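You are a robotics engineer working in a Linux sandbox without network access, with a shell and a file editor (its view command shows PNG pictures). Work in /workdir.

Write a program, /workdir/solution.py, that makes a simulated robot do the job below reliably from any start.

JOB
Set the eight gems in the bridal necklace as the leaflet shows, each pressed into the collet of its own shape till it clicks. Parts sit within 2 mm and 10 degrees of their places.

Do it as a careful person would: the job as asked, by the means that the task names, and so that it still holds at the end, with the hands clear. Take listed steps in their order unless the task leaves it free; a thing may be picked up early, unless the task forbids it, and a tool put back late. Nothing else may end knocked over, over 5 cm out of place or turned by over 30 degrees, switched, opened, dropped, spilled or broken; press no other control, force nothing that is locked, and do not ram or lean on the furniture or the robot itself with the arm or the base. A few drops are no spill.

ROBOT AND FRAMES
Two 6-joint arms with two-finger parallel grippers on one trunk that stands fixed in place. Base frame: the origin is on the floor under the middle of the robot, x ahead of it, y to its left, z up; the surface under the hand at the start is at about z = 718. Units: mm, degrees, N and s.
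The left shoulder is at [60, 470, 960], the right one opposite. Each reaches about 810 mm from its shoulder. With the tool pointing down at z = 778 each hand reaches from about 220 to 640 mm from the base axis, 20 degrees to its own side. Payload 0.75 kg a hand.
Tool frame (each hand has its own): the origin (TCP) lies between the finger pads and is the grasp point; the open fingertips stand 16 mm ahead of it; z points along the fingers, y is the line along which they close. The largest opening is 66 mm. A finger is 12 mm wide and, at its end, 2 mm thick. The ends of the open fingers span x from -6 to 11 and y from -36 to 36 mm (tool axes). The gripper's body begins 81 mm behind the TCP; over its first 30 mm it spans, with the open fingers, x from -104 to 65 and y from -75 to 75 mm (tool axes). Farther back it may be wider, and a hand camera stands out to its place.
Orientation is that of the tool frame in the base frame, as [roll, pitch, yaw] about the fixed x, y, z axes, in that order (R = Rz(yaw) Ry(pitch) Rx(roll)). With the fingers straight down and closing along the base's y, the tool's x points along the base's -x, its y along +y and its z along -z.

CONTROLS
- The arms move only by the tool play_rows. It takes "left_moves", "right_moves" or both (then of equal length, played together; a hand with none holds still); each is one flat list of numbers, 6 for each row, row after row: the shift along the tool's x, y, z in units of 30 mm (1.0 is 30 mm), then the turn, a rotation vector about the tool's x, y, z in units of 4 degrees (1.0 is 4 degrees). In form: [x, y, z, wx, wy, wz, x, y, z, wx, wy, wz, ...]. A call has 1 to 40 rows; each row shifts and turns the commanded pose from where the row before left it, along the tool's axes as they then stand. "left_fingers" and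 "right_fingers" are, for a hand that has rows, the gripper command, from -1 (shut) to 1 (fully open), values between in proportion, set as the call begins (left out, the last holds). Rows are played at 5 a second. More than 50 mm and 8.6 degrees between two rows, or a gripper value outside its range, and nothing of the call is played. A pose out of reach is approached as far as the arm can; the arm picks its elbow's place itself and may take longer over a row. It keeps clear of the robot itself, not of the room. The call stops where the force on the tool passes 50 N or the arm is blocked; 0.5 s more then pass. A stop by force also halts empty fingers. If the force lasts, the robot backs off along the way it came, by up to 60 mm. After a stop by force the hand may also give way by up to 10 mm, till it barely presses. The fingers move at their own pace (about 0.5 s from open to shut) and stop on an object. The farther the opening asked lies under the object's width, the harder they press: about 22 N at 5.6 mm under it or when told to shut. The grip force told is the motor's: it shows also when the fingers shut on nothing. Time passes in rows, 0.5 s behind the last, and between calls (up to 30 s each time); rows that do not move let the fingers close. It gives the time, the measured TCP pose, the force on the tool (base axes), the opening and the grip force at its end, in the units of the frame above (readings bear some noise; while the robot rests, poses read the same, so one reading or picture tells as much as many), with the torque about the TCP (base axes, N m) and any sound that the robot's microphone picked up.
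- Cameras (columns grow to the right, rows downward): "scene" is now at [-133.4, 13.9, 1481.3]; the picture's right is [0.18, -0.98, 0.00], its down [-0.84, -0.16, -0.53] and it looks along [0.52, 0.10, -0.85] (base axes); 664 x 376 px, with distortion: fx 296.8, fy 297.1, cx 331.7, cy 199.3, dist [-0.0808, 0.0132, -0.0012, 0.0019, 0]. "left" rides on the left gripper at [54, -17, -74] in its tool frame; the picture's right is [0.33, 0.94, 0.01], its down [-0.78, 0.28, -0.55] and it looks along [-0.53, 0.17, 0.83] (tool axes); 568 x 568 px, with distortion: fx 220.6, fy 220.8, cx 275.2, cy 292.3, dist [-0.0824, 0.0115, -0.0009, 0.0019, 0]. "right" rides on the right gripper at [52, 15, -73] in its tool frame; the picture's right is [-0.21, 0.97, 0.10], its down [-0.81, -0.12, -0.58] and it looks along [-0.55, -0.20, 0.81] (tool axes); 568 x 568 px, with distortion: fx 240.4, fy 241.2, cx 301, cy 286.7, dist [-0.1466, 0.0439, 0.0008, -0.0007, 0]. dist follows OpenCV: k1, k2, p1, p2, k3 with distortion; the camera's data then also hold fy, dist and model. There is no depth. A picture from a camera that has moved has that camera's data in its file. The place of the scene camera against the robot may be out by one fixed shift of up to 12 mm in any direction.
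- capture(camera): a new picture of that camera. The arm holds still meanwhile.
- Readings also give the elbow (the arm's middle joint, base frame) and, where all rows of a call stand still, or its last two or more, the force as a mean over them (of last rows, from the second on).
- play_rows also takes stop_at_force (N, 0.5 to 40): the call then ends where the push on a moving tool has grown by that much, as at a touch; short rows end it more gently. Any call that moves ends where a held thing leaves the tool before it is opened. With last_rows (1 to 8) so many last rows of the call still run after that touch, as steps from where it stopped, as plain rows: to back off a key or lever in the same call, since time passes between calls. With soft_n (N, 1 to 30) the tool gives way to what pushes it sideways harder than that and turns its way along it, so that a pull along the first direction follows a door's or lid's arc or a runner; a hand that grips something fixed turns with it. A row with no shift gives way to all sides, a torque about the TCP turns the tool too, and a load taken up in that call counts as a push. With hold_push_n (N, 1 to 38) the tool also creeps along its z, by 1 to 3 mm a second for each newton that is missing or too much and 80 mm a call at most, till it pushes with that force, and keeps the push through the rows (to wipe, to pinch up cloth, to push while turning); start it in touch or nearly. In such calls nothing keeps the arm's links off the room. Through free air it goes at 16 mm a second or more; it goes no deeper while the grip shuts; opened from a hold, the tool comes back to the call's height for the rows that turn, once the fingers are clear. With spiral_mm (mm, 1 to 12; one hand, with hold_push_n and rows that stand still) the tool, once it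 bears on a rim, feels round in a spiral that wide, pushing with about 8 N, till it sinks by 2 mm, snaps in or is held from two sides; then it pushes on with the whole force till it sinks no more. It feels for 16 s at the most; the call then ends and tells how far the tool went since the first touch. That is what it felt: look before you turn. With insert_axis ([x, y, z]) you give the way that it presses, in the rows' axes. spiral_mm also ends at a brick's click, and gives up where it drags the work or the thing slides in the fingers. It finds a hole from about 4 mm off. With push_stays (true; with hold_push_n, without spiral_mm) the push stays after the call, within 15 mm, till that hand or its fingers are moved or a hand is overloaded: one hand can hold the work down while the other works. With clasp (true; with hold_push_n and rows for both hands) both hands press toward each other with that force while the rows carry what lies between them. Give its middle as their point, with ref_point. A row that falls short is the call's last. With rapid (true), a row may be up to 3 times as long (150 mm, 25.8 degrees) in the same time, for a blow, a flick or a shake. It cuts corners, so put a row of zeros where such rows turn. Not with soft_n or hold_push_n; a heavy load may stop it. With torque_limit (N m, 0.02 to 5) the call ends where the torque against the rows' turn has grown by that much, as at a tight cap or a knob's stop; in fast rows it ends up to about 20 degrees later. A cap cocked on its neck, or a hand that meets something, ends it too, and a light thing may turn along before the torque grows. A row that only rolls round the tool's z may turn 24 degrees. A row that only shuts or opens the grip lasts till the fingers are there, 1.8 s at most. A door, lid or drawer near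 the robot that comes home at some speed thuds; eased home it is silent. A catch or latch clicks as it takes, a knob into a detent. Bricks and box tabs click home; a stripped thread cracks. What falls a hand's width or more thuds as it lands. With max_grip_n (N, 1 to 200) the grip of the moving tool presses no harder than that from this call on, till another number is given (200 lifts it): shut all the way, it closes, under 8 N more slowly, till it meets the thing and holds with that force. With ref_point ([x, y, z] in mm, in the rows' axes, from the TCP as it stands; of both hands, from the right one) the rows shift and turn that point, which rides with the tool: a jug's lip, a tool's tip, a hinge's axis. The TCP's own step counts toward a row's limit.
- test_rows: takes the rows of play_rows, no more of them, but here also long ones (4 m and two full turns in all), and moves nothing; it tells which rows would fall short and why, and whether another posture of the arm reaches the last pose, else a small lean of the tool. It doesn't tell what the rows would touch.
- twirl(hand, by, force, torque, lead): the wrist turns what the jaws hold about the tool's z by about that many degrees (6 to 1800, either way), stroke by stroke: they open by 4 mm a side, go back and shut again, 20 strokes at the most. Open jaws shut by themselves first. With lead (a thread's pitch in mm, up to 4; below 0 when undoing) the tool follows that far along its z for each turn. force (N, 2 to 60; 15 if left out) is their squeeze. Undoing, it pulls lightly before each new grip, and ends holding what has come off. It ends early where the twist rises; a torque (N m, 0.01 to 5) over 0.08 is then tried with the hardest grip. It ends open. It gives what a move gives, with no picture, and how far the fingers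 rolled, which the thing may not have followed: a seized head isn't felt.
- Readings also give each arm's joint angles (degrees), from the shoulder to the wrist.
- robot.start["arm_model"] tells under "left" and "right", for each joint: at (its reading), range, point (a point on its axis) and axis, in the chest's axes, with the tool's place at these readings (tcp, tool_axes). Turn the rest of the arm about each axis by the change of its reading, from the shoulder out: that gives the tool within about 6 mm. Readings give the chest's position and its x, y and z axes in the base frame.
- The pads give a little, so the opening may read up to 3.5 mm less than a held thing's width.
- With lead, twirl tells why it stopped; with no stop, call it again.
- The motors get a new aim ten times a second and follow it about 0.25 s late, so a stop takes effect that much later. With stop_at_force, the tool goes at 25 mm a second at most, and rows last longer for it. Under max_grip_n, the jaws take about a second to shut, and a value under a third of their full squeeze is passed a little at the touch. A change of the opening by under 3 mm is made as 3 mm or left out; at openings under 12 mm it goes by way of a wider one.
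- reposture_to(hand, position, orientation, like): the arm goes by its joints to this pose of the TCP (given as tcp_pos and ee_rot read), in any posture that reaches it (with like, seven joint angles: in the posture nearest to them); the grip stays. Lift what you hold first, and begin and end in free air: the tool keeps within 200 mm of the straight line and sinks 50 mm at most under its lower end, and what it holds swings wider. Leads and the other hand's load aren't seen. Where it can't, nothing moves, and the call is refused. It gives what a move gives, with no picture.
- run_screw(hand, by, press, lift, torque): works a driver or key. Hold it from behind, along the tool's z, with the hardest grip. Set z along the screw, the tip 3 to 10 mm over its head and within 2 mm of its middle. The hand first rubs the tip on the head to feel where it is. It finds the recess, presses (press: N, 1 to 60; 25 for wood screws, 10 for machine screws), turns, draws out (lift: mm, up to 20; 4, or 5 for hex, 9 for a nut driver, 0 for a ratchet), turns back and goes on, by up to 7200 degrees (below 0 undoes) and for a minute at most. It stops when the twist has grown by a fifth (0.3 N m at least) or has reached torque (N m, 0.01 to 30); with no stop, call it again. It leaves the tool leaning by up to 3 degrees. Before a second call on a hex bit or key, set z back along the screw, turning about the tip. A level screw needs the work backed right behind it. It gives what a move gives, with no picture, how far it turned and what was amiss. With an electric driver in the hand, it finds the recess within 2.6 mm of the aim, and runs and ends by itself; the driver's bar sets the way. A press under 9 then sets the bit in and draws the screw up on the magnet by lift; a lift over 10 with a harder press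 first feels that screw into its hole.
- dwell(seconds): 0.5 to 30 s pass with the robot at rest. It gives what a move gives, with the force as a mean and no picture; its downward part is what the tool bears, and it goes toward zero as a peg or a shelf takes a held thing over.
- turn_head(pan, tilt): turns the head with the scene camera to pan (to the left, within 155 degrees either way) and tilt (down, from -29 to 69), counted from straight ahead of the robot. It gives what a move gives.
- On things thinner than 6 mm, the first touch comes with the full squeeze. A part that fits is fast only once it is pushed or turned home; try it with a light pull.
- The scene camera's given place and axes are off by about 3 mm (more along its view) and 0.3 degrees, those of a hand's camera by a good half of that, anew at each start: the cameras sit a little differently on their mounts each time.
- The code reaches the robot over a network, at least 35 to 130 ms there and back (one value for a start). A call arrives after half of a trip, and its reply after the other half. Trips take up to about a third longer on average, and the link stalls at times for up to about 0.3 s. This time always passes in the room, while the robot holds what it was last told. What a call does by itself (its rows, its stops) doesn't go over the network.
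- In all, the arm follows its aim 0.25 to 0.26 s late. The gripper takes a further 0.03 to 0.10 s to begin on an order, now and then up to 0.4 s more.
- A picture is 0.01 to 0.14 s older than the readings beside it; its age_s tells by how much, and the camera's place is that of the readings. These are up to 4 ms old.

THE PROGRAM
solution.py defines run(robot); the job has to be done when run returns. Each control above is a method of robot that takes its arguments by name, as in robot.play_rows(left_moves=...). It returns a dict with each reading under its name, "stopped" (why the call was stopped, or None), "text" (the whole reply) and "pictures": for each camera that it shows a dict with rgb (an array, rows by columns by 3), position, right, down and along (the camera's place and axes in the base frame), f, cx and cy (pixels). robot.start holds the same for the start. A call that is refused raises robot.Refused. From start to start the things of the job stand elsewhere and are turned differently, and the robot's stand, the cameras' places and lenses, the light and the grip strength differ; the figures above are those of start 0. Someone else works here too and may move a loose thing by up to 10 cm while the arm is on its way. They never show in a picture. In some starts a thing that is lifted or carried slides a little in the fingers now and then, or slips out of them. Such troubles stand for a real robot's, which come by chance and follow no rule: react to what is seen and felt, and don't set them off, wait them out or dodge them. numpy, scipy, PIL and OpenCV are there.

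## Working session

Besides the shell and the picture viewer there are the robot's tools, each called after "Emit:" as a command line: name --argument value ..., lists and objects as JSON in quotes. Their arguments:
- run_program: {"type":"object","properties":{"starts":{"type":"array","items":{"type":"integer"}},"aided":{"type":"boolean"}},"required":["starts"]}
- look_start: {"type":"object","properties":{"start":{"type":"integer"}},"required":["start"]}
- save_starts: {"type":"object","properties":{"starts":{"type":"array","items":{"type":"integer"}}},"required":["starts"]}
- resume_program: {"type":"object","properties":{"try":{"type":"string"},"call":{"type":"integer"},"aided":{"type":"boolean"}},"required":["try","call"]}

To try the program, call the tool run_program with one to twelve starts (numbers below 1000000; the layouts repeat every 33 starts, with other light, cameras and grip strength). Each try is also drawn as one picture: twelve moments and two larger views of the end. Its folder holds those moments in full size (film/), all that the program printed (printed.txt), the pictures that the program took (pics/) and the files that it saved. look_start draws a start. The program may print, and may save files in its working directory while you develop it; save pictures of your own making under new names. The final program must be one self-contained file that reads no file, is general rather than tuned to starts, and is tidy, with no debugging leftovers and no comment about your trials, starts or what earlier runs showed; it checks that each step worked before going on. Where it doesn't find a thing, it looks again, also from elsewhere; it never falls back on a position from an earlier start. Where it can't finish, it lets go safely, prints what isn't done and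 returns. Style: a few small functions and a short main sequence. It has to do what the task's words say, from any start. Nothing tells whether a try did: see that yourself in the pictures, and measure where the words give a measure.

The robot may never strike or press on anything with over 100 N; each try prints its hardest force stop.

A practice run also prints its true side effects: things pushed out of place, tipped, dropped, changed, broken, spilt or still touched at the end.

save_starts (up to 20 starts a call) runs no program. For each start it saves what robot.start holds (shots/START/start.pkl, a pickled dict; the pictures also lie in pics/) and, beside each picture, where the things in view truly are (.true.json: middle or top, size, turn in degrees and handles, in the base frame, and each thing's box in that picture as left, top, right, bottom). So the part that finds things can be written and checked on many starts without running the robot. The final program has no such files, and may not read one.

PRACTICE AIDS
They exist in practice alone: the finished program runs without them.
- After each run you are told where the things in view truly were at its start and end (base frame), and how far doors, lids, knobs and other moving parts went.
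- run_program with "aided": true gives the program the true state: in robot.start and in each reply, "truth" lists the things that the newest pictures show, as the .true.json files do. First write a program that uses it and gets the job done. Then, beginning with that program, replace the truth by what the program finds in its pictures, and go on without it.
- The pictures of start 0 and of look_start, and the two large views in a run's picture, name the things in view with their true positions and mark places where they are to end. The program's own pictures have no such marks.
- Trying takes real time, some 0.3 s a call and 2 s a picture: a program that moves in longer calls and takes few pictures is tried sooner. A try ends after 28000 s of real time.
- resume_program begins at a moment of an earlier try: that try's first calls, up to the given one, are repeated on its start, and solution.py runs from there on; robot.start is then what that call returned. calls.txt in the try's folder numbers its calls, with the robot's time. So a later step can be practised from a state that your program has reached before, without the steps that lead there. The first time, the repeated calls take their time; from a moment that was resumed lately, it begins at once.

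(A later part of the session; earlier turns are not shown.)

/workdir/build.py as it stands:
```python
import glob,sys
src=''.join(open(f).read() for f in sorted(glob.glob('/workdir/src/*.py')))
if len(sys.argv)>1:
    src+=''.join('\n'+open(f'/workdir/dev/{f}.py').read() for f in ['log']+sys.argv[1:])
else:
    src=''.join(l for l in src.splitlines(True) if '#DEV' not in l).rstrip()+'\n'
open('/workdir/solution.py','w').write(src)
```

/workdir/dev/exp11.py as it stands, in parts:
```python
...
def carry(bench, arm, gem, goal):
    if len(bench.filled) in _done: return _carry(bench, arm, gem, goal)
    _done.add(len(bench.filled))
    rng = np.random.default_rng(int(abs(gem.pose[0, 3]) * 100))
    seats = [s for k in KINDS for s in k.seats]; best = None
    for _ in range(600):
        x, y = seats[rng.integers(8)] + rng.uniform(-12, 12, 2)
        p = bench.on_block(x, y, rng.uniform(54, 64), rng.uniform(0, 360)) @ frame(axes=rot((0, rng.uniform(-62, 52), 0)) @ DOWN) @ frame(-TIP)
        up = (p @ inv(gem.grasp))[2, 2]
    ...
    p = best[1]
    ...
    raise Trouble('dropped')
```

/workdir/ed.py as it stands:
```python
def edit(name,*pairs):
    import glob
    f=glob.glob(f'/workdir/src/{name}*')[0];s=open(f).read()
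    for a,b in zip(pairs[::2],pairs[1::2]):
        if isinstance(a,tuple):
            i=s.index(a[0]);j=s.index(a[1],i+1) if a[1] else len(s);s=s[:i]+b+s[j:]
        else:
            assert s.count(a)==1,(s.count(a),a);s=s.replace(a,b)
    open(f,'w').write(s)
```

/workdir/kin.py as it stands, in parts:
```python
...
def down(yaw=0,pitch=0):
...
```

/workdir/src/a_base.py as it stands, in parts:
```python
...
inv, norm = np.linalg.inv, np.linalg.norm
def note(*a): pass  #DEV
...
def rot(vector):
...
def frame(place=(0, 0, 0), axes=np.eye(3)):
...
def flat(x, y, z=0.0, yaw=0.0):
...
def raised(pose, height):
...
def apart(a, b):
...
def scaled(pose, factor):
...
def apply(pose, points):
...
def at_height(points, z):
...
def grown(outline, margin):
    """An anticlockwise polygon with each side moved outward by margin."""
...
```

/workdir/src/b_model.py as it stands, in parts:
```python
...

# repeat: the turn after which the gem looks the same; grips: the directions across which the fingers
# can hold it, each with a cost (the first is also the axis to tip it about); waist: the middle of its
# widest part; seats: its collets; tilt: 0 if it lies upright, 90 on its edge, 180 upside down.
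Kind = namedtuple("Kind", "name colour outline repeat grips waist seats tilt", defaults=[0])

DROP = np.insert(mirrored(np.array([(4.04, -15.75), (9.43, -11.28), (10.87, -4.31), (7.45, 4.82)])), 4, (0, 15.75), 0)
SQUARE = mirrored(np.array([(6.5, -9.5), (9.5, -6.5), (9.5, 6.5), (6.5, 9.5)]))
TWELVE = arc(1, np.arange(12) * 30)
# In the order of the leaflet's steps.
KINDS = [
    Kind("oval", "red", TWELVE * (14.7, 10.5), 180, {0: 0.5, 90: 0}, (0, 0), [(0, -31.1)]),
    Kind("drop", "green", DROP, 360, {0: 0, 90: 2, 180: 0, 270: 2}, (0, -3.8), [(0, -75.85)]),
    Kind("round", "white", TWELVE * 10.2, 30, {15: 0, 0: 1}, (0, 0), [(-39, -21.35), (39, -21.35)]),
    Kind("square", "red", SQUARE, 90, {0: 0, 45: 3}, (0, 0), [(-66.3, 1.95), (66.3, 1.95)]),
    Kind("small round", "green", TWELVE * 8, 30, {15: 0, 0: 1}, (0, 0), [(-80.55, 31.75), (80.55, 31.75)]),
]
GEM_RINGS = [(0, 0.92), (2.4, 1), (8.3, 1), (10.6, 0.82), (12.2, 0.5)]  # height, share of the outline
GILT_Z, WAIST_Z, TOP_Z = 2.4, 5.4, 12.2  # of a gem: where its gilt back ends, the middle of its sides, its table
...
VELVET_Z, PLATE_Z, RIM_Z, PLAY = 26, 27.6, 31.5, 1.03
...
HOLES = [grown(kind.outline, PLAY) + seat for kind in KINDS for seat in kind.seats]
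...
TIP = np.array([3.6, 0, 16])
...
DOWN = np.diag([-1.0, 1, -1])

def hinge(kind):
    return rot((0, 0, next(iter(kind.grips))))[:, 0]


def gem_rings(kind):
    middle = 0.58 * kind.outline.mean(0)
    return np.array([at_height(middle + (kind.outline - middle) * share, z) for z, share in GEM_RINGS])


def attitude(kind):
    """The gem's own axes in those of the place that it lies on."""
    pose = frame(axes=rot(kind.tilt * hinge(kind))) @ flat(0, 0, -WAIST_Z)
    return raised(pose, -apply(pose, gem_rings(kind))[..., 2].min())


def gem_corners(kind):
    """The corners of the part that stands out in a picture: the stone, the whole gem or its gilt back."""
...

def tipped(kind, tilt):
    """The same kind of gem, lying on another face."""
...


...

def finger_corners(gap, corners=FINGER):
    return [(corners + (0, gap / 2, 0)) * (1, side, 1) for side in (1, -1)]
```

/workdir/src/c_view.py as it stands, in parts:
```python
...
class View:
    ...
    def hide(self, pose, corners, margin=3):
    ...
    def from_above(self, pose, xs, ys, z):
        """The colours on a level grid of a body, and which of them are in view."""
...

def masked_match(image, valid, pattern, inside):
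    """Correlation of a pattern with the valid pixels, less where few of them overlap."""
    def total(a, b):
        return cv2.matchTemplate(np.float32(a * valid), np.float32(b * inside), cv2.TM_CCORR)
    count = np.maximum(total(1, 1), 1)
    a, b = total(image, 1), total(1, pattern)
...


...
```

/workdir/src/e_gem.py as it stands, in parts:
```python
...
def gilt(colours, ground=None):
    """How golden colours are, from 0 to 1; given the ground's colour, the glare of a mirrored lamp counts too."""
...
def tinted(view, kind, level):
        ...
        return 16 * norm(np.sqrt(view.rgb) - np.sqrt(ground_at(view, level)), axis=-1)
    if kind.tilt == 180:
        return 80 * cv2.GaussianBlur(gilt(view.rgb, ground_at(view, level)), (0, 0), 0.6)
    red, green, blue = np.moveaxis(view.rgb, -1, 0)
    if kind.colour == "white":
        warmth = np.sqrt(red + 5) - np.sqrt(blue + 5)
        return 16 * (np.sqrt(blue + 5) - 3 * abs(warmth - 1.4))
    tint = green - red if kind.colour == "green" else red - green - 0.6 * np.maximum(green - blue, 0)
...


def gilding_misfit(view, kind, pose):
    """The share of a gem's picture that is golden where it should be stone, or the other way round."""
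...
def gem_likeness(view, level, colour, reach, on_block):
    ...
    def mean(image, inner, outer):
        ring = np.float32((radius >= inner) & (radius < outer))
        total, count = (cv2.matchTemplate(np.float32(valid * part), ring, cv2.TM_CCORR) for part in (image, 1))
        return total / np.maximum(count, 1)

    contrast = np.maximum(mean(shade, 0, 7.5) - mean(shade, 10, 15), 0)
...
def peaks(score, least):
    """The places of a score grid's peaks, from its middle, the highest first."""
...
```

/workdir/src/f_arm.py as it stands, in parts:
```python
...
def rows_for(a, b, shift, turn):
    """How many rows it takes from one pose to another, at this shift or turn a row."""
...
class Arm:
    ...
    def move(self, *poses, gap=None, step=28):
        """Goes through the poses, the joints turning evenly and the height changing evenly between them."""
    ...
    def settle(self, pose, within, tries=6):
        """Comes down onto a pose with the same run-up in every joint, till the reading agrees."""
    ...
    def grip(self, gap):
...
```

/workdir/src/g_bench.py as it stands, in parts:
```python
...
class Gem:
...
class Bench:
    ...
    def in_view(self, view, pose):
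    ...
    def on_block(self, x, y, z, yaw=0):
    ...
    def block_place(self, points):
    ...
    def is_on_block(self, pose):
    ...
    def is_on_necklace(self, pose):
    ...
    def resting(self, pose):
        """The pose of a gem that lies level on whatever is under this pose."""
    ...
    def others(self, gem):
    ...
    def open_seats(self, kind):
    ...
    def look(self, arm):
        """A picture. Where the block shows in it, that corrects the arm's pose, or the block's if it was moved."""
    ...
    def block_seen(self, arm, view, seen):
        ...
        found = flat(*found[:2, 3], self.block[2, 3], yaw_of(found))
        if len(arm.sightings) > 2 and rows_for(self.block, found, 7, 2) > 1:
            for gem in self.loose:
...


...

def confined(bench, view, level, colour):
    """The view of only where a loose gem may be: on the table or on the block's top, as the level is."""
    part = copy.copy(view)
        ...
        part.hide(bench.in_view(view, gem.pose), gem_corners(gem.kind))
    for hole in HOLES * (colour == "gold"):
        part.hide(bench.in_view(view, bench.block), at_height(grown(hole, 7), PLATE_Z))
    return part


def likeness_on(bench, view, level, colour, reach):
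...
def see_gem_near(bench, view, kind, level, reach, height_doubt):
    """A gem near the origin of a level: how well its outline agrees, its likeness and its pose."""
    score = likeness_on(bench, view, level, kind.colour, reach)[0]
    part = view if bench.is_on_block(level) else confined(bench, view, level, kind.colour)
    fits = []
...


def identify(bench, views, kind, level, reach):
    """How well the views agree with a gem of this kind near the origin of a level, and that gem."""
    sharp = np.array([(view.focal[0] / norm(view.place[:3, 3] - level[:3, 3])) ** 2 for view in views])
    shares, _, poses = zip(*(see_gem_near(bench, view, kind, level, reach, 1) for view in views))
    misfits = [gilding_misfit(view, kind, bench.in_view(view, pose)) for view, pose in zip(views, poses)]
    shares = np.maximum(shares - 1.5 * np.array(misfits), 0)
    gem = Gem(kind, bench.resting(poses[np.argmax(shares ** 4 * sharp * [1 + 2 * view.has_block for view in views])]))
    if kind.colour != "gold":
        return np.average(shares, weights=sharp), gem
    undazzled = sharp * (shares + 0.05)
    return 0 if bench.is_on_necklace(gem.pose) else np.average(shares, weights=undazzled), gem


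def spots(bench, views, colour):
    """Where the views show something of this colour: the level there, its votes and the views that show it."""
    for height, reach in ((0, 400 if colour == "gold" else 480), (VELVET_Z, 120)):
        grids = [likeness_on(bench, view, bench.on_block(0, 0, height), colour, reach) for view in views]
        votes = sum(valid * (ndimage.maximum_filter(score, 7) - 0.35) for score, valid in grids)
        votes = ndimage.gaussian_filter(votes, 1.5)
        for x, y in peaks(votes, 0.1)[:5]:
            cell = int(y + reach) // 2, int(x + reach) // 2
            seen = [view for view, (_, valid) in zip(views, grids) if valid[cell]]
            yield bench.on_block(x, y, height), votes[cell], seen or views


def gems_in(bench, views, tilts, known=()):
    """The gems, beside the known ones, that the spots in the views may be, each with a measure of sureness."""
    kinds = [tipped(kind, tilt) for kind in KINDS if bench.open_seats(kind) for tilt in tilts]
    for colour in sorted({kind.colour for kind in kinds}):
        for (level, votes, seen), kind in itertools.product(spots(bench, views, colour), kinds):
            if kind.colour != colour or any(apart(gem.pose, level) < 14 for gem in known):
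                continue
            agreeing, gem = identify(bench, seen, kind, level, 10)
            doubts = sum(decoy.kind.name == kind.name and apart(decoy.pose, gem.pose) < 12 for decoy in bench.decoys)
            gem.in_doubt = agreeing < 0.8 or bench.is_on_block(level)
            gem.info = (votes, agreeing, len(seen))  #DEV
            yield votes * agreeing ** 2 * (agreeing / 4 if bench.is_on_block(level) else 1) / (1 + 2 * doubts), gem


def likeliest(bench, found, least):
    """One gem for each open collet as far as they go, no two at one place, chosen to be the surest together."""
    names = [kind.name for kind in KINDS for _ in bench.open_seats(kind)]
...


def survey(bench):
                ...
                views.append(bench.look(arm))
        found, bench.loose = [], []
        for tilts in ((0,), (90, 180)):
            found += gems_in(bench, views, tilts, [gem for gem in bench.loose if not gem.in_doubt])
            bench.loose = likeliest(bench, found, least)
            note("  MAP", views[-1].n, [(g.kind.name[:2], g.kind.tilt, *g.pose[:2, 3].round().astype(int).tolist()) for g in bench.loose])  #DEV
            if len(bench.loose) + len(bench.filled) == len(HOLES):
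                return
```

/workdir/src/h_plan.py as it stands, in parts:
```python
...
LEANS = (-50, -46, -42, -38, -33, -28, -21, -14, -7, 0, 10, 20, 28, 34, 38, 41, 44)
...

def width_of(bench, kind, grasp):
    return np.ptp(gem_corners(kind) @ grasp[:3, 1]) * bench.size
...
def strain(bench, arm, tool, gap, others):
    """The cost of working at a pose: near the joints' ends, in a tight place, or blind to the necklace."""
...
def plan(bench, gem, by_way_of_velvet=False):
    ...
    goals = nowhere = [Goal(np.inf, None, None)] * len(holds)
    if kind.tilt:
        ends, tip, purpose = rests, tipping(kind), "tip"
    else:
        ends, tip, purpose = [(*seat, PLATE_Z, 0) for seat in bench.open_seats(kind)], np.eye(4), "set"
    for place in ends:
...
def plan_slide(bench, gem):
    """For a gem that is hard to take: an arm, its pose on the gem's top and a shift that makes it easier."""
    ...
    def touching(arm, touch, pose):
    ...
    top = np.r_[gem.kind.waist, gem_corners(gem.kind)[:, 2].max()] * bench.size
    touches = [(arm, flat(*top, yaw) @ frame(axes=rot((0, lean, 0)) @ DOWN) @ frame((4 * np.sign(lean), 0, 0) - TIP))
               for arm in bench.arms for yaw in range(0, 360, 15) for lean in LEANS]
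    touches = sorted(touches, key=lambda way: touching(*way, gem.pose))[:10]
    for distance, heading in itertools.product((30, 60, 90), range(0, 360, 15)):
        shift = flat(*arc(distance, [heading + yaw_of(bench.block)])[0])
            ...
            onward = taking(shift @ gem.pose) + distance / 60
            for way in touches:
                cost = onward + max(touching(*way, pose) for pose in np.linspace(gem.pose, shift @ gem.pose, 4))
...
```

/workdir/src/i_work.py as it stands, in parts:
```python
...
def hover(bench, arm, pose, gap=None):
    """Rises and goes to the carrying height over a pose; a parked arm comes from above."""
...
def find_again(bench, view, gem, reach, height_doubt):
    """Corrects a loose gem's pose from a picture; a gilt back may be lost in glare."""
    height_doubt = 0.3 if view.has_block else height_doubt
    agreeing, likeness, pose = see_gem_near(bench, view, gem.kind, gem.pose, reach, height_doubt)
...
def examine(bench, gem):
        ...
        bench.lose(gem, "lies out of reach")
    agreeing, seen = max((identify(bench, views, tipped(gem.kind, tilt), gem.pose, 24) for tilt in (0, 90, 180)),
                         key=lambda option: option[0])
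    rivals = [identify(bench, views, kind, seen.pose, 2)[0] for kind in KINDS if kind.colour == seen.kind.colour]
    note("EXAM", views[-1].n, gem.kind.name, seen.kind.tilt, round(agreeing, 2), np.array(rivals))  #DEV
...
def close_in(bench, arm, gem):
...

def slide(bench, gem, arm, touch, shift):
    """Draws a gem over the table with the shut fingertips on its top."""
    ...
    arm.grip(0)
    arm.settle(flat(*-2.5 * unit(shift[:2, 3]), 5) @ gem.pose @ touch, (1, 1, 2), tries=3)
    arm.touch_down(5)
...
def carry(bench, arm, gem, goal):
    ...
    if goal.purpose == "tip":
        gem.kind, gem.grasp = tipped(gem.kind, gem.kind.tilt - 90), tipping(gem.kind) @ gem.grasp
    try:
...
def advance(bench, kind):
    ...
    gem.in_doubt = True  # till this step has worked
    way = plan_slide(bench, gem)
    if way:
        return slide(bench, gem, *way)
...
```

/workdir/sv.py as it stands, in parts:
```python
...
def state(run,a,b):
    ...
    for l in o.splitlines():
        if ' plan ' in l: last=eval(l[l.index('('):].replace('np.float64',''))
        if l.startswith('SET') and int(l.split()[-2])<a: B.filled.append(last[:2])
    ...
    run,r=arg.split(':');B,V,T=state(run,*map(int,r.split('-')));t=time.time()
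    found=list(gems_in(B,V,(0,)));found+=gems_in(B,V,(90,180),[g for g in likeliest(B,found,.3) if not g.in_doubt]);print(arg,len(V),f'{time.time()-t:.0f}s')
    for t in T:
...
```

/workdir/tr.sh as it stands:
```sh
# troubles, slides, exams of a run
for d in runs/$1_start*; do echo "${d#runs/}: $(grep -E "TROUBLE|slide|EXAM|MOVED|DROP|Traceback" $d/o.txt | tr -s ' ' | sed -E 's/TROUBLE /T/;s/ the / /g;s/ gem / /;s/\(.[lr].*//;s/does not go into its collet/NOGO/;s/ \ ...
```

```bash
cd /workdir && export OMP_NUM_THREADS=1; python - <<'E'
from ed import edit
edit('b_',('# repeat: the turn','DROP = '),'''# repeat: the turn after which the gem looks the same; grips: the directions across which the fingers
# can hold it, each with a cost (the first is also the axis that it is tilted about); edges: the directions
# of the sides that it can stand on; waist: the middle of its widest part; seats: its collets;
# tilt: 0 if it lies upright, 90 on its edge, 180 upside down.
Kind = namedtuple("Kind", "name colour outline repeat grips edges waist seats tilt", defaults=[0])

''',('KINDS = [','GEM_RINGS'),'''KINDS = [
    Kind("oval", "red", TWELVE * (14.7, 10.5), 180, {0: 0.5, 90: 0}, [-11, 11], (0, 0), [(0, -31.1)]),
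    Kind("drop", "green", DROP, 360, {0: 0, 90: 2, 180: 0, 270: 2}, [0, -110, 110], (0, -3.8), [(0, -75.85)]),
    Kind("round", "white", TWELVE * 10.2, 30, {15: 0, 0: 1}, [15], (0, 0), [(-39, -21.35), (39, -21.35)]),
    Kind("square", "red", SQUARE, 90, {0: 0, 45: 3}, [0], (0, 0), [(-66.3, 1.95), (66.3, 1.95)]),
    Kind("small round", "green", TWELVE * 8, 30, {15: 0, 0: 1}, [15], (0, 0), [(-80.55, 31.75), (80.55, 31.75)]),
]
''',('def hinge','def gem_rings'),'''def hinge(kind):
    return next(iter(kind.grips))


def tilted(kind, angle):
    return frame(axes=rot(angle * rot((0, 0, hinge(kind)))[:, 0]))


''','frame(axes=rot(kind.tilt * hinge(kind))) @ flat','tilted(kind, kind.tilt) @ flat',
('def tipped','def finger_corners'),'''def upright(kind):
    return next(other for other in KINDS if other.name == kind.name)


def on_edge(kind, edge):
    return upright(kind)._replace(tilt=90, grips={edge: 0, edge + 180: 0}, repeat=360, waist=(0, 0))


def fallen(kind):
    """The other ways that an upright kind of gem may lie."""
    grips = {hinge(kind): 0, hinge(kind) + 180: 0}
    upside_down = kind._replace(tilt=180, grips=grips, colour="gold", waist=np.negative(kind.waist))
    return [upside_down] + [on_edge(kind, edge) for edge in kind.edges]


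def tipping(kind):
    """The turn that takes a gem from its table onto its edge; it falls the last bit."""
    return tilted(kind, 3) @ attitude(on_edge(kind, hinge(kind))) @ inv(attitude(kind))


''')
open('/workdir/src/e_gem.py','a').write('''def see_back(views, poses, kind, reach):
    """An upside-down gem near the origin of a level that each view knows exactly, even against the gold.

    At the height of its back the views agree on a smooth, golden patch with a sharp rim.
    Gives how well they agree, its place and its turn.
    """
    steps = np.arange(-reach - 20, reach + 21)
    layers = [view.from_above(pose, steps, steps, TOP_Z) for view, pose in zip(views, poses)]

    def mean(feature):
        return sum(valid * feature(colours) for colours, valid in layers) / (sum(valid for _, valid in layers) + 0.3)

    gold = mean(lambda colours: gilt(colours, np.zeros(3))) ** 3
    sharp = mean(lambda colours: np.minimum(norm(np.gradient(np.sqrt(colours), axis=(0, 1)), axis=(0, 3)), 1))
    tries = []
    for yaw in range(0, kind.repeat, 6):
        corners = apply(flat(20, 20, 0, yaw), gem_corners(kind))[:len(kind.outline), :2]
        back = cv2.fillPoly(np.zeros((41, 41), np.uint8), [np.int32(corners * 16)], 1, shift=4)
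        inner, rim = cv2.erode(back, None, iterations=2), ndimage.binary_dilation(back) ^ ndimage.binary_erosion(back)
        score = correlate(gold, inner / inner.sum()) * correlate(sharp, rim / rim.sum() - inner / inner.sum())
        _, best, _, (x, y) = cv2.minMaxLoc(score)
        tries.append((np.clip(2.5 * (best - 0.15), 0, 2), x - reach, y - reach, yaw))
    return max(tries)


''')
edit('c_','''def masked_match''','''def correlate(image, pattern):
    return cv2.matchTemplate(np.float32(image), np.float32(pattern), cv2.TM_CCORR)


def masked_match''','''        return cv2.matchTemplate(np.float32(a * valid), np.float32(b * inside), cv2.TM_CCORR)
''','''        return correlate(a * valid, b * inside)

''')
edit('e_','''        ring = np.float32((radius >= inner) & (radius < outer))
        total, count = (cv2.matchTemplate(np.float32(valid * part), ring, cv2.TM_CCORR) for part in (image, 1))
        return total / np.maximum(count, 1)
''','''        ring = (radius >= inner) & (radius < outer)
        return correlate(valid * image, ring) / np.maximum(correlate(valid, ring), 1)
''')
edit('g_','def confined(bench, view, level, colour):','def confined(bench, view, level):',
'''    for hole in HOLES * (colour == "gold"):
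        part.hide(bench.in_view(view, bench.block), at_height(grown(hole, 7), PLATE_Z))
''','','confined(bench, view, level, colour)\n','confined(bench, view, level)\n','confined(bench, view, level, kind.colour)','confined(bench, view, level)',
'rows_for(self.block, found, 7, 2)','rows_for(self.block, found, 14, 2.5)',
('def identify','def spots'),'''def identify(bench, views, kind, level, reach):
    """How well the views agree with a gem of this kind near the origin of a level, and that gem."""
    if kind.colour == "gold" and bench.is_on_block(level):
        views = [view for view in views if view.has_block] or views
        level = bench.on_block(*bench.block_place(level[:3, 3])[:2], PLATE_Z)
        agreeing, x, y, yaw = see_back(views, [bench.in_view(view, level) for view in views], kind, reach)
        return agreeing, Gem(kind, bench.resting(level @ scaled(flat(x, y, 0, yaw), bench.size)))
    weights = np.array([(view.focal[0] / norm(view.place[:3, 3] - level[:3, 3])) ** 2 for view in views])
    shares, _, poses = zip(*(see_gem_near(bench, view, kind, level, reach, 1) for view in views))
    misfits = [gilding_misfit(view, kind, bench.in_view(view, pose)) for view, pose in zip(views, poses)]
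    shares = np.maximum(shares - 1.5 * np.array(misfits), 0)
    best = np.argmax(shares ** 4 * weights * [1 + 2 * view.has_block for view in views])
    if kind.colour == "gold":
        weights *= shares + 0.05  # a dazzled view says nothing against it
    return np.average(shares, weights=weights), Gem(kind, bench.resting(poses[best]))


''',('def spots','def likeliest'),'''def spots(bench, views, colour):
    """Where to look for a gem of this colour: a level, how far round its origin, its votes, the views of it."""
    for height, reach in ((0, 400),) if colour == "gold" else ((0, 480), (VELVET_Z, 120)):
        grids = [likeness_on(bench, view, bench.on_block(0, 0, height), colour, reach) for view in views]
        votes = sum(valid * (ndimage.maximum_filter(score, 7) - 0.35) for score, valid in grids)
        votes = ndimage.gaussian_filter(votes, 1.5)
        for x, y in peaks(votes, 0.1)[:5]:
            cell = int(y + reach) // 2, int(x + reach) // 2
            seen = [view for view, (_, valid) in zip(views, grids) if valid[cell]]
            yield bench.on_block(x, y, height), 10, votes[cell], seen or views
    if colour == "gold":
        yield bench.on_block(0, 0, VELVET_Z), 120, 2, views


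def gems_in(bench, views, kinds, known=()):
    """The gems, beside the known ones, that the spots in the views may be, each with a measure of sureness."""
    for colour in sorted({kind.colour for kind in kinds}):
        for (level, reach, votes, seen), kind in itertools.product(spots(bench, views, colour), kinds):
            if kind.colour != colour or reach < 14 and any(apart(gem.pose, level) < 14 for gem in known):
                continue
            agreeing, gem = identify(bench, seen, kind, level, reach)
            doubts = sum(decoy.kind.name == kind.name and apart(decoy.pose, gem.pose) < 12 for decoy in bench.decoys)
            gem.in_doubt = agreeing < 0.8 or bench.is_on_block(level)
            gem.info = (votes, agreeing, len(seen))  #DEV
            yield votes * agreeing ** 2 * (agreeing / 4 if bench.is_on_block(level) else 1) / 3 ** doubts, gem


''','''        found, bench.loose = [], []
        for tilts in ((0,), (90, 180)):
            found += gems_in(bench, views, tilts, [gem for gem in bench.loose if not gem.in_doubt])
            bench.loose = likeliest(bench, found, least)
''','''        kinds = [kind for kind in KINDS if bench.open_seats(kind)]
        found = list(gems_in(bench, views, kinds))
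        known = [gem for gem in likeliest(bench, found, least) if not gem.in_doubt]
        kinds = [kind for kind in kinds if sum(gem.kind is kind for gem in known) < len(bench.open_seats(kind))]
        found += gems_in(bench, views, sum(map(fallen, kinds), []), known)
        bench.loose = likeliest(bench, found, least)
''','''            note("  MAP"''','''        note("  MAP"''','''            if len(bench.loose) + len(bench.filled) == len(HOLES):
                return
''','''        if len(bench.loose) + len(bench.filled) == len(HOLES):
            return
''')
edit('g_','kind.colour != colour or reach < 14 and any','kind.colour != colour or any')
edit('h_','''    if kind.tilt:
        ends, tip, purpose = rests, tipping(kind), "tip"
    else:
''','''    if kind.tilt == 180:
        ends, tip, purpose = rests, tipping(kind), "tip"
    elif kind.tilt == 90:
        ends, tip, purpose = rests, np.eye(4), "rest"
    else:
''','''def width_of''','''def touches(bench, point):
    """Each arm with each pose that has the lower edge of its shut fingertips at a point."""
    return [(arm, flat(*point, yaw) @ frame(axes=rot((0, lean, 0)) @ DOWN) @ frame((4 * np.sign(lean), 0, 0) - TIP))
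            for arm in bench.arms for yaw in range(0, 360, 15) for lean in LEANS]


def width_of''',('    touches = [(arm, flat(*top','    for distance'),'''    ways = sorted(touches(bench, top), key=lambda way: touching(*way, gem.pose))[:10]
''','for way in touches:','for way in ways:')
edit('i_','''    agreeing, seen = max((identify(bench, views, tipped(gem.kind, tilt), gem.pose, 24) for tilt in (0, 90, 180)),
                         key=lambda option: option[0])
''','''    kinds = [upright(gem.kind), *fallen(upright(gem.kind))]
    agreeing, seen = max((identify(bench, views, kind, gem.pose, 24) for kind in kinds), key=lambda option: option[0])
''','tipped(gem.kind, gem.kind.tilt - 90), tipping','on_edge(gem.kind, hinge(gem.kind)), tipping',
('def slide','    arm.settle(flat(*-2.5'),'''def point_at(bench, arm, gem, touch):
    """Brings the shut fingertips over a gem."""
    gem.grasp = touch
    hover(bench, arm, gem.pose @ touch, 40)
    find_again(bench, bench.look(arm), gem, 24, 2)
    close_in(bench, arm, gem)
    arm.grip(0)


def topple(bench, gem):
    """Pushes a gem that stands on its edge over onto its back."""
    def cost(arm, touch):
        return strain(bench, arm, gem.pose @ touch, 30, bench.others(gem)) + 10 * touch[2, 2]

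    arm, touch = min(touches(bench, (0, 0, 13.5 * bench.size)), key=lambda way: cost(*way))
    to_crown = (gem.pose @ attitude(gem.kind))[:3, 2]
    point_at(bench, arm, gem, touch)
    start, end = (frame(distance * to_crown) @ gem.pose @ touch for distance in (17, -8))
    arm.move(raised(start, 22))
    arm.settle(start, 1.5, tries=3)
    arm.move(end, step=3)
    gem.pose = frame(-10 * to_crown) @ gem.pose


def slide(bench, gem, arm, touch, shift):
    """Draws a gem over the table with the shut fingertips on its top."""
    point_at(bench, arm, gem, touch)
''','''    way = plan_slide(bench, gem)
''','''    if gem.kind.tilt == 90 and not bench.is_on_necklace(gem.pose):
        return topple(bench, gem)
    way = plan_slide(bench, gem)
''',
'''a gilt back may be lost in glare."""
''','''a gilt back may be lost in glare or against the gold."""
    if gem.kind.colour == "gold" and bench.is_on_block(gem.pose):
        return
''')
E
grep -n "tipped\|hinge(" src/*.py | cut -c1-110; sed -i "s/found=list(gems_in(B,V,(0,)));found+=gems_in(B,V,(90,180),/ks=[k for k in KINDS if B.open_seats(k)];found=list(gems_in(B,V,ks));kn=[g for g in likeliest(B,found,.3) if not g.in_doubt];ks=[k for k in ks if sum(g.kind is k for g in kn)<len(B.open_seats(k))];print([k.name for k in ks]);found+=gems_in(B,V,sum(map(fallen,ks),[]),/" sv.py
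python sv.py 027_start0:180-196 027_start104:70-86 027_start99:618-635 2>&1 | sed 's/np.float64//g;s/array//g' > o1.txt & python sv.py 027_start11:118-136 027_start11:143-160 027_start5:211-230 2>&1 | sed 's/np.float64//g;s/array//g'; wait; cat o1.txt
```

```text
src/b_model.py:46:def hinge(kind):
src/b_model.py:51:    return frame(axes=rot(angle * rot((0, 0, hinge(kind)))[:, 0]))
src/b_model.py:81:    grips = {hinge(kind): 0, hinge(kind) + 180: 0}
src/b_model.py:88:    return tilted(kind, 3) @ attitude(on_edge(kind, hinge(kind))) @ inv(attitude(kind))
src/i_work.py:221:        gem.kind, gem.grasp = on_edge(gem.kind, hinge(gem.kind)), tipping(gem.kind) @ gem.gr
['drop']
027_start11:118-136 8 7s
  true ('drop', 364.0, -390.0, 729.0, 90) [('dr', 90, (0.81), ([1.64, 0.7 , 3.  ])), ('sm', 0, (0.73), ([1.64, 0.67, 3.  ]))]
  false [('ro', 0, ([ 54., 324.,   0.]), (0.13))]
['drop']
027_start11:143-160 8 7s
  true ('drop', 364.0, -390.0, 729.0, 90) [('dr', 90, (0.92), ([1.64, 0.75, 3.  ])), ('sm', 0, (0.64), ([1.64, 0.63, 3.  ]))]
  false [('ro', 0, ([ 55., 325.,   0.]), (0.11))]
['drop']
027_start5:211-230 9 6s
  true ('drop', 380.0, 26.0, 756.0, 180) [('dr', 180, (0.36), ([2. , 0.9, 9. ]))]
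  false []
['drop']
027_start0:180-196 8 6s
  true ('drop', 385.0, 78.0, 750.0, 162) [('dr', 180, (0.97), ([2.  , 1.25, 8.  ]))]
  false [('ro', 0, ([ 80., 343.,   0.]), (0.06))]
['oval']
027_start104:70-86 7 11s
  true ('oval', 400.0, 17.0, 760.0, 162) [('ov', 180, (0.15), ([2.  , 0.66, 7.  ])), ('ov', 0, (0.0), ([0.14, 0.  , 3.  ]))]
  false []
['square']
027_start99:618-635 8 4s
  true ('square', 379.0, 66.0, 751.0, 162) [('sq', 180, (0.41), ([2.  , 0.94, 8.  ]))]
  false []
```

```bash
cd /workdir && export OMP_NUM_THREADS=1; python - <<'E'
from ed import edit
edit('e_','gold = mean(lambda colours: gilt(colours, np.zeros(3))) ** 3\n','gold = mean(lambda colours: gilt(colours, np.zeros(3))) ** 3 * np.minimum(4 * mean(gilt), 1)\n',
'''        tries.append((np.clip(2.5 * (best - 0.15), 0, 2), x - reach, y - reach, yaw))
    return max(tries)
''','''        tries.append((best, x - reach, y - reach, yaw))
    best, x, y, yaw = max(tries)
    return np.clip(2.5 * (best - 0.15), 0, 1), flat(x, y, 0, yaw)
''','Gives how well they agree, its place and its turn.','Gives how well they agree, and its pose on the level.')
edit('g_','''        views = [view for view in views if view.has_block] or views
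''','''        views = [confined(bench, view, level) for view in views if view.has_block] or views
''','agreeing, x, y, yaw = see_back','agreeing, pose = see_back','scaled(flat(x, y, 0, yaw), bench.size)))','scaled(pose, bench.size)))')
E
sed -i 's/rng.uniform(54, 64)/rng.uniform(50, 56)/; s/int(abs(gem.pose\[0, 3\]) \* 100))/int(abs(gem.pose[0, 3]) * 10))/' dev/exp11.py; python build.py exp11
```

```text
(no output)
```

Emit:
run_program --starts '[0,11,99,104]' --aided true

```text
start 0: the program ran to its end; ended at 2186 s after 1054 calls; force stops 0; side effects: none; picture: runs/028_start0/film.png
truly, at the start (base frame, mm): oval gem middle [507.0, 188.0, 724.0], turned 64.0 degrees; drop gem middle [440.0, -264.0, 724.0], turned 7.0 degrees; round gem middle [440.0, 281.0, 724.0], turned -122.0 degrees; round gem middle [580.0, 188.0, 724.0], turned 172.0 degrees; square gem middle [513.0, -144.0, 724.0], turned -154.0 degrees; square gem middle [590.0, 116.0, 724.0], turned 71.0 degrees; small round gem middle [381.0, -196.0, 724.0], turned -145.0 degrees; small round gem middle [264.0, -181.0, 724.0], turned -171.0 degrees; necklace setting block middle [427.0, 39.0, 733.0], turned -93.0 degrees
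truly, at the end (base frame, mm): oval gem middle [410.0, 42.0, 751.0], turned 85.0 degrees; drop gem middle [367.0, 46.0, 751.0], turned -95.0 degrees; round gem middle [422.0, 79.0, 751.0], turned 114.0 degrees; round gem middle [416.0, 4.0, 751.0], turned -35.0 degrees; square gem middle [436.0, -25.0, 751.0], turned 174.0 degrees; square gem middle [447.0, 103.0, 751.0], turned -3.0 degrees; small round gem middle [387.0, -45.0, 751.0], turned 18.0 degrees; small round gem middle [463.0, -41.0, 751.0], turned 117.0 degrees; scrap tray middle [494.0, 484.0, 733.0], turned -43.0 degrees
Stopped: no small round gem is to be seen. Not set: small round

start 11: the program ran to its end; ended at 668 s after 311 calls; force stops 0; side effects: none; picture: runs/028_start11/film.png
truly, at the start (base frame, mm): oval gem middle [523.0, 35.0, 727.0], turned -6.0 degrees; drop gem middle [440.0, -368.0, 727.0], turned -1.0 degrees; round gem middle [391.0, 174.0, 727.0], turned 48.0 degrees; round gem middle [276.0, -376.0, 727.0], turned 150.0 degrees; square gem middle [271.0, 55.0, 727.0], turned 87.0 degrees; square gem middle [389.0, -310.0, 727.0], turned 53.0 degrees; small round gem middle [455.0, 43.0, 727.0], turned -36.0 degrees; small round gem middle [481.0, -360.0, 727.0], turned 167.0 degrees; necklace setting block middle [398.0, -153.0, 736.0], turned -98.0 degrees; leaflet middle [738.0, -230.0, 844.0], turned -87.0 degrees
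truly, at the end (base frame, mm): oval gem middle [368.0, -148.0, 755.0], turned 82.0 degrees; drop gem middle [382.0, -113.0, 759.0], turned -137.0 degrees; round gem middle [391.0, 174.0, 727.0], turned 48.0 degrees; round gem middle [276.0, -376.0, 727.0], turned 150.0 degrees; square gem middle [271.0, 55.0, 727.0], turned 87.0 degrees; square gem middle [389.0, -310.0, 727.0], turned 53.0 degrees; small round gem middle [481.0, -360.0, 727.0], turned 167.0 degrees; necklace setting block middle [399.0, -152.0, 736.0], turned -98.0 degrees; stained dial middle [488.0, 628.0, 755.0], turned -58.0 degrees; onyx clock case middle [484.0, 625.0, 750.0], turned -58.0 degrees; scrap tray middle [591.0, 327.0, 735.0], turned -122.0 degrees
Stopped: no drop gem is to be seen. Not set: drop, round, round, square, square, small round, small round

start 99: the program ran to its end; ended at 1049 s after 450 calls; force stops 1, the hardest at 50 N; side effects: necklace stone on the floor; picture: runs/028_start99/film.png
truly, at the start (base frame, mm): oval gem middle [507.0, 188.0, 724.0], turned 64.0 degrees; drop gem middle [441.0, -264.0, 724.0], turned 7.0 degrees; round gem middle [440.0, 281.0, 724.0], turned -122.0 degrees; round gem middle [580.0, 188.0, 724.0], turned 172.0 degrees; square gem middle [513.0, -144.0, 724.0], turned -154.0 degrees; square gem middle [590.0, 116.0, 724.0], turned 71.0 degrees; small round gem middle [381.0, -196.0, 724.0], turned -145.0 degrees; small round gem middle [264.0, -181.0, 724.0], turned -171.0 degrees; necklace setting block middle [427.0, 39.0, 733.0], turned -93.0 degrees; leaflet middle [773.0, -60.0, 860.0], turned -101.0 degrees; scrap tray middle [494.0, 484.0, 733.0], turned -43.0 degrees
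truly, at the end (base frame, mm): oval gem middle [397.0, 40.0, 751.0], turned -94.0 degrees; drop gem middle [206.0, -557.0, 4.0], turned 87.0 degrees; round gem middle [440.0, 281.0, 724.0], turned -122.0 degrees; round gem middle [580.0, 188.0, 724.0], turned 172.0 degrees; square gem middle [513.0, -144.0, 724.0], turned -154.0 degrees; square gem middle [590.0, 116.0, 724.0], turned 71.0 degrees; small round gem middle [381.0, -196.0, 724.0], turned -145.0 degrees; small round gem middle [264.0, -181.0, 724.0], turned -171.0 degrees; scrap tray middle [494.0, 484.0, 733.0], turned -43.0 degrees
Stopped: no drop gem is to be seen. Not set: drop, round, round, square, square, small round, small round

start 104: the program ran to its end; ended at 1217 s after 535 calls; force stops 0; side effects: none; picture: runs/028_start104/film.png
truly, at the start (base frame, mm): oval gem middle [340.0, 236.0, 732.0], turned 173.0 degrees; drop gem middle [526.0, 90.0, 732.0], turned -141.0 degrees; round gem middle [470.0, -229.0, 732.0], turned 82.0 degrees; round gem middle [478.0, 117.0, 732.0], turned -78.0 degrees; square gem middle [552.0, -70.0, 732.0], turned -26.0 degrees; square gem middle [383.0, -254.0, 732.0], turned -107.0 degrees; small round gem middle [322.0, -276.0, 732.0], turned 95.0 degrees; small round gem middle [254.0, 30.0, 732.0], turned 26.0 degrees; necklace setting block middle [394.0, -62.0, 741.0], turned -87.0 degrees; leaflet middle [727.0, -80.0, 865.0], turned -90.0 degrees
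truly, at the end (base frame, mm): oval gem middle [368.0, -62.0, 758.0], turned -86.0 degrees; drop gem middle [387.0, 38.0, 756.0], turned -3.0 degrees; round gem middle [470.0, -229.0, 732.0], turned 82.0 degrees; round gem middle [478.0, 117.0, 732.0], turned -78.0 degrees; square gem middle [552.0, -70.0, 732.0], turned -26.0 degrees; square gem middle [383.0, -254.0, 732.0], turned -107.0 degrees; small round gem middle [322.0, -276.0, 732.0], turned 95.0 degrees; small round gem middle [254.0, 30.0, 732.0], turned 26.0 degrees; scrap tray middle [474.0, 441.0, 739.0], turned -56.0 degrees; knurled dome nut middle [300.0, 658.0, 791.0], turned -94.0 degrees; minute hand middle [320.0, 657.0, 781.0], turned -94.0 degrees; hour hand middle [312.0, 658.0, 772.0], turned -94.0 degrees; knurled ring nut middle [300.0, 658.0, 763.0], turned -94.0 degrees; stained dial middle [300.0, 658.0, 764.0], turned -94.0 degrees; onyx clock case middle [294.0, 659.0, 758.0], turned -94.0 degrees; necklace setting block middle [398.0, -60.0, 741.0], turned -86.0 degrees
Stopped: no drop gem is to be seen. Not set: drop, round, round, square, square, small round, small round
```

```bash
cd /workdir && ls && wc -l src/* && ./tr.sh 028
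```

```text
an1.py
an2.py
ba0.py
ba1.py
ba2.py
br.sh
build.py
bz.py
carve.py
closeups.py
ctx.sh
cu.py
dev
dg.sh
dv.py
e.py
ed.py
fz.py
gemposes.pkl
gz.py
hd.py
jl.py
kin.py
lay.py
lay2.py
laydist.pkl
lib.py
mont.py
o1.txt
o2.txt
old
pa.py
par.pkl
pics
poses0.pkl
pv.py
r2.py
rect0.py
rp.py
runs
sh.py
shots
solution.py
src
start0
startblock.pkl
sv.py
sz.py
t1.py
t10.py
t11.py
t12.py
t13.py
t14.py
t15.py
t16.py
t2.py
t20.py
t21.py
t22.py
t23.py
t24.py
t25.py
t26.py
t27.py
t28.py
t29.py
t3.py
t30.py
t31.py
t32.py
t33.py
t34.py
t35.py
t36.py
t37.py
t38.py
t39.py
t4.py
t40.py
t41.py
t42.py
t43.py
t44.py
t45.py
t46.py
t47.py
t48.py
t49.py
t5.py
t50.py
t51.py
t52.py
t53.py
t54.py
t55.py
t56.py
t57.py
t6.py
t7.py
t8.py
t9.py
tab.py
tab.txt
tr.sh
velvet.pkl
vis.py
  117 src/a_base.py
   94 src/b_model.py
  144 src/c_view.py
  118 src/d_block.py
  119 src/e_gem.py
  229 src/f_arm.py
  280 src/g_bench.py
  158 src/h_plan.py
  328 src/i_work.py
 1587 total
028_start0: DROP 58 ov [(14, 17, -36, 42)];T58 dropped;EXAM 64 oval 0 0.8;DROP 124 dr [(0, 37, 43, 36)];T124 dropped;EXAM 131 drop 90 0.44;T131 drop is not what lies there;EXAM 156 drop 0 0.89;DROP 203 ro;T203 dropped;EXAM 209 round 180 0.86;EXAM 234 round 90 0.81;EXAM 251 round 0 0.98;DROP 293 ro;T293 dropped;EXAM 299 round 90 0.04;T299 round is not what lies there;EXAM 341 round 0 0.87;DROP 395 sq [(179, 66, 7, 38)];T395 dropped;EXAM 401 square 180 0.4;T401 square is not what lies there;EXAM 425 square 180 0.47;EXAM 452 square 180 0.66;EXAM 480 square 90 0.72;EXAM 497 square 90 0.69;EXAM 514 square 0 0.4;T514 square is not what lies there;DROP 585 sq [(168, 65, 55, 37)];T585 dropped;EXAM 591 square 0 0.0;T591 square is not what lies there;EXAM 634 square 180 1.0;EXAM 663 square 90 0.73;EXAM 681 square 90 0.52;EXAM 700 square 0 0.46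;T703 square is not where it was;EXAM 711 square 0 0.42;T714 square is not where it was;EXAM 721 square 0 0.42;T724 square is not where it was;EXAM 731 square 0 0.4;T731 square is not what lies there;EXAM 773 square 180 0.87;EXAM 802 square 90 0.83;EXAM 819 square 90 0.68;EXAM 837 square 0 0.36;T837 square is not what lies there;DROP 904 sm [(136, 81, -39, 38)];T904 dropped;EXAM 910 small round 90 0.22;T910 small round is not what lies there;
028_start104: DROP 61 ov [(180, -1, 0, 27)];T61 dropped;EXAM 68 oval 0 0.0;T68 oval is not what lies there;EXAM 92 oval 180 0.44;EXAM 120 oval 90 0.83;EXAM 135 oval 0 0.46;T137 oval is not where it was;EXAM 144 oval 0 0.43;T147 oval is not where it was;EXAM 154 oval 0 0.41;T156 oval is not where it was;EXAM 162 oval 0 0.4;T162 oval is not what lies there;EXAM 186 oval 180 0.9;EXAM 217 oval 90 0.62;EXAM 235 oval 90 0.73;EXAM 251 oval 0 0.41;T251 oval is not what lies there;EXAM 294 oval 0 0.92;DROP 344 dr [(180, -107, -2, 27)];T344 dropped;EXAM 351 drop 90 0.12;T351 drop is not what lies there;EXAM 377 drop 180 0.11;T377 drop is not what lies there;EXAM 420 drop 180 0.21;T420 drop is not what lies there;EXAM 481 drop 180 0.38;T481 drop is not what lies there;
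028_start11: DROP 58 ov [(90, -119, 52, 38)];T58 dropped;EXAM 65 oval 90 0.02;T65 oval is not what lies there;EXAM 109 oval 90 0.43;T112 a pose is out of right arm's reach;EXAM 118 oval 90 0.53;EXAM 134 oval 0 0.14;T134 oval is not what lies there;EXAM 159 oval 180 0.93;EXAM 188 oval 90 0.7;EXAM 202 oval 0 0.96;DROP 249 dr [(90, -40, -26, 41)];T249 dropped;EXAM 256 drop 90 0.08;T256 drop is not what lies there;
028_start99: DROP 58 ov [(13, -22, -48, 37)];T58 dropped;EXAM 64 oval 0 0.9;T111 drop is not where it was;EXAM 117 drop 0 0.25;T117 drop is not what lies there;DROP 152 dr [(98, 89, 7, 38)];T152 dropped;EXAM 158 drop 180 0.28;T158 drop is not what lies there;EXAM 200 drop 180 0.4;T200 drop is not what lies there;EXAM 242 drop 180 0.67;EXAM 266 drop 180 0.6;EXAM 290 drop 90 0.66;T297 right arm stopped: stopped in row 1 (right hand): held ;EXAM 304 drop 90 0.6;T310 right arm stopped: stopped in row 1 (right hand): force;EXAM 317 drop 90 0.33;T317 drop is not what lies there;EXAM 378 drop 90 0.54;T387 right arm stopped: something is in its way;EXAM 395 drop 90 0.3;T395 drop is not what lies there;T396 left arm stopped: stopped in row 18 (right hand): held ;
```

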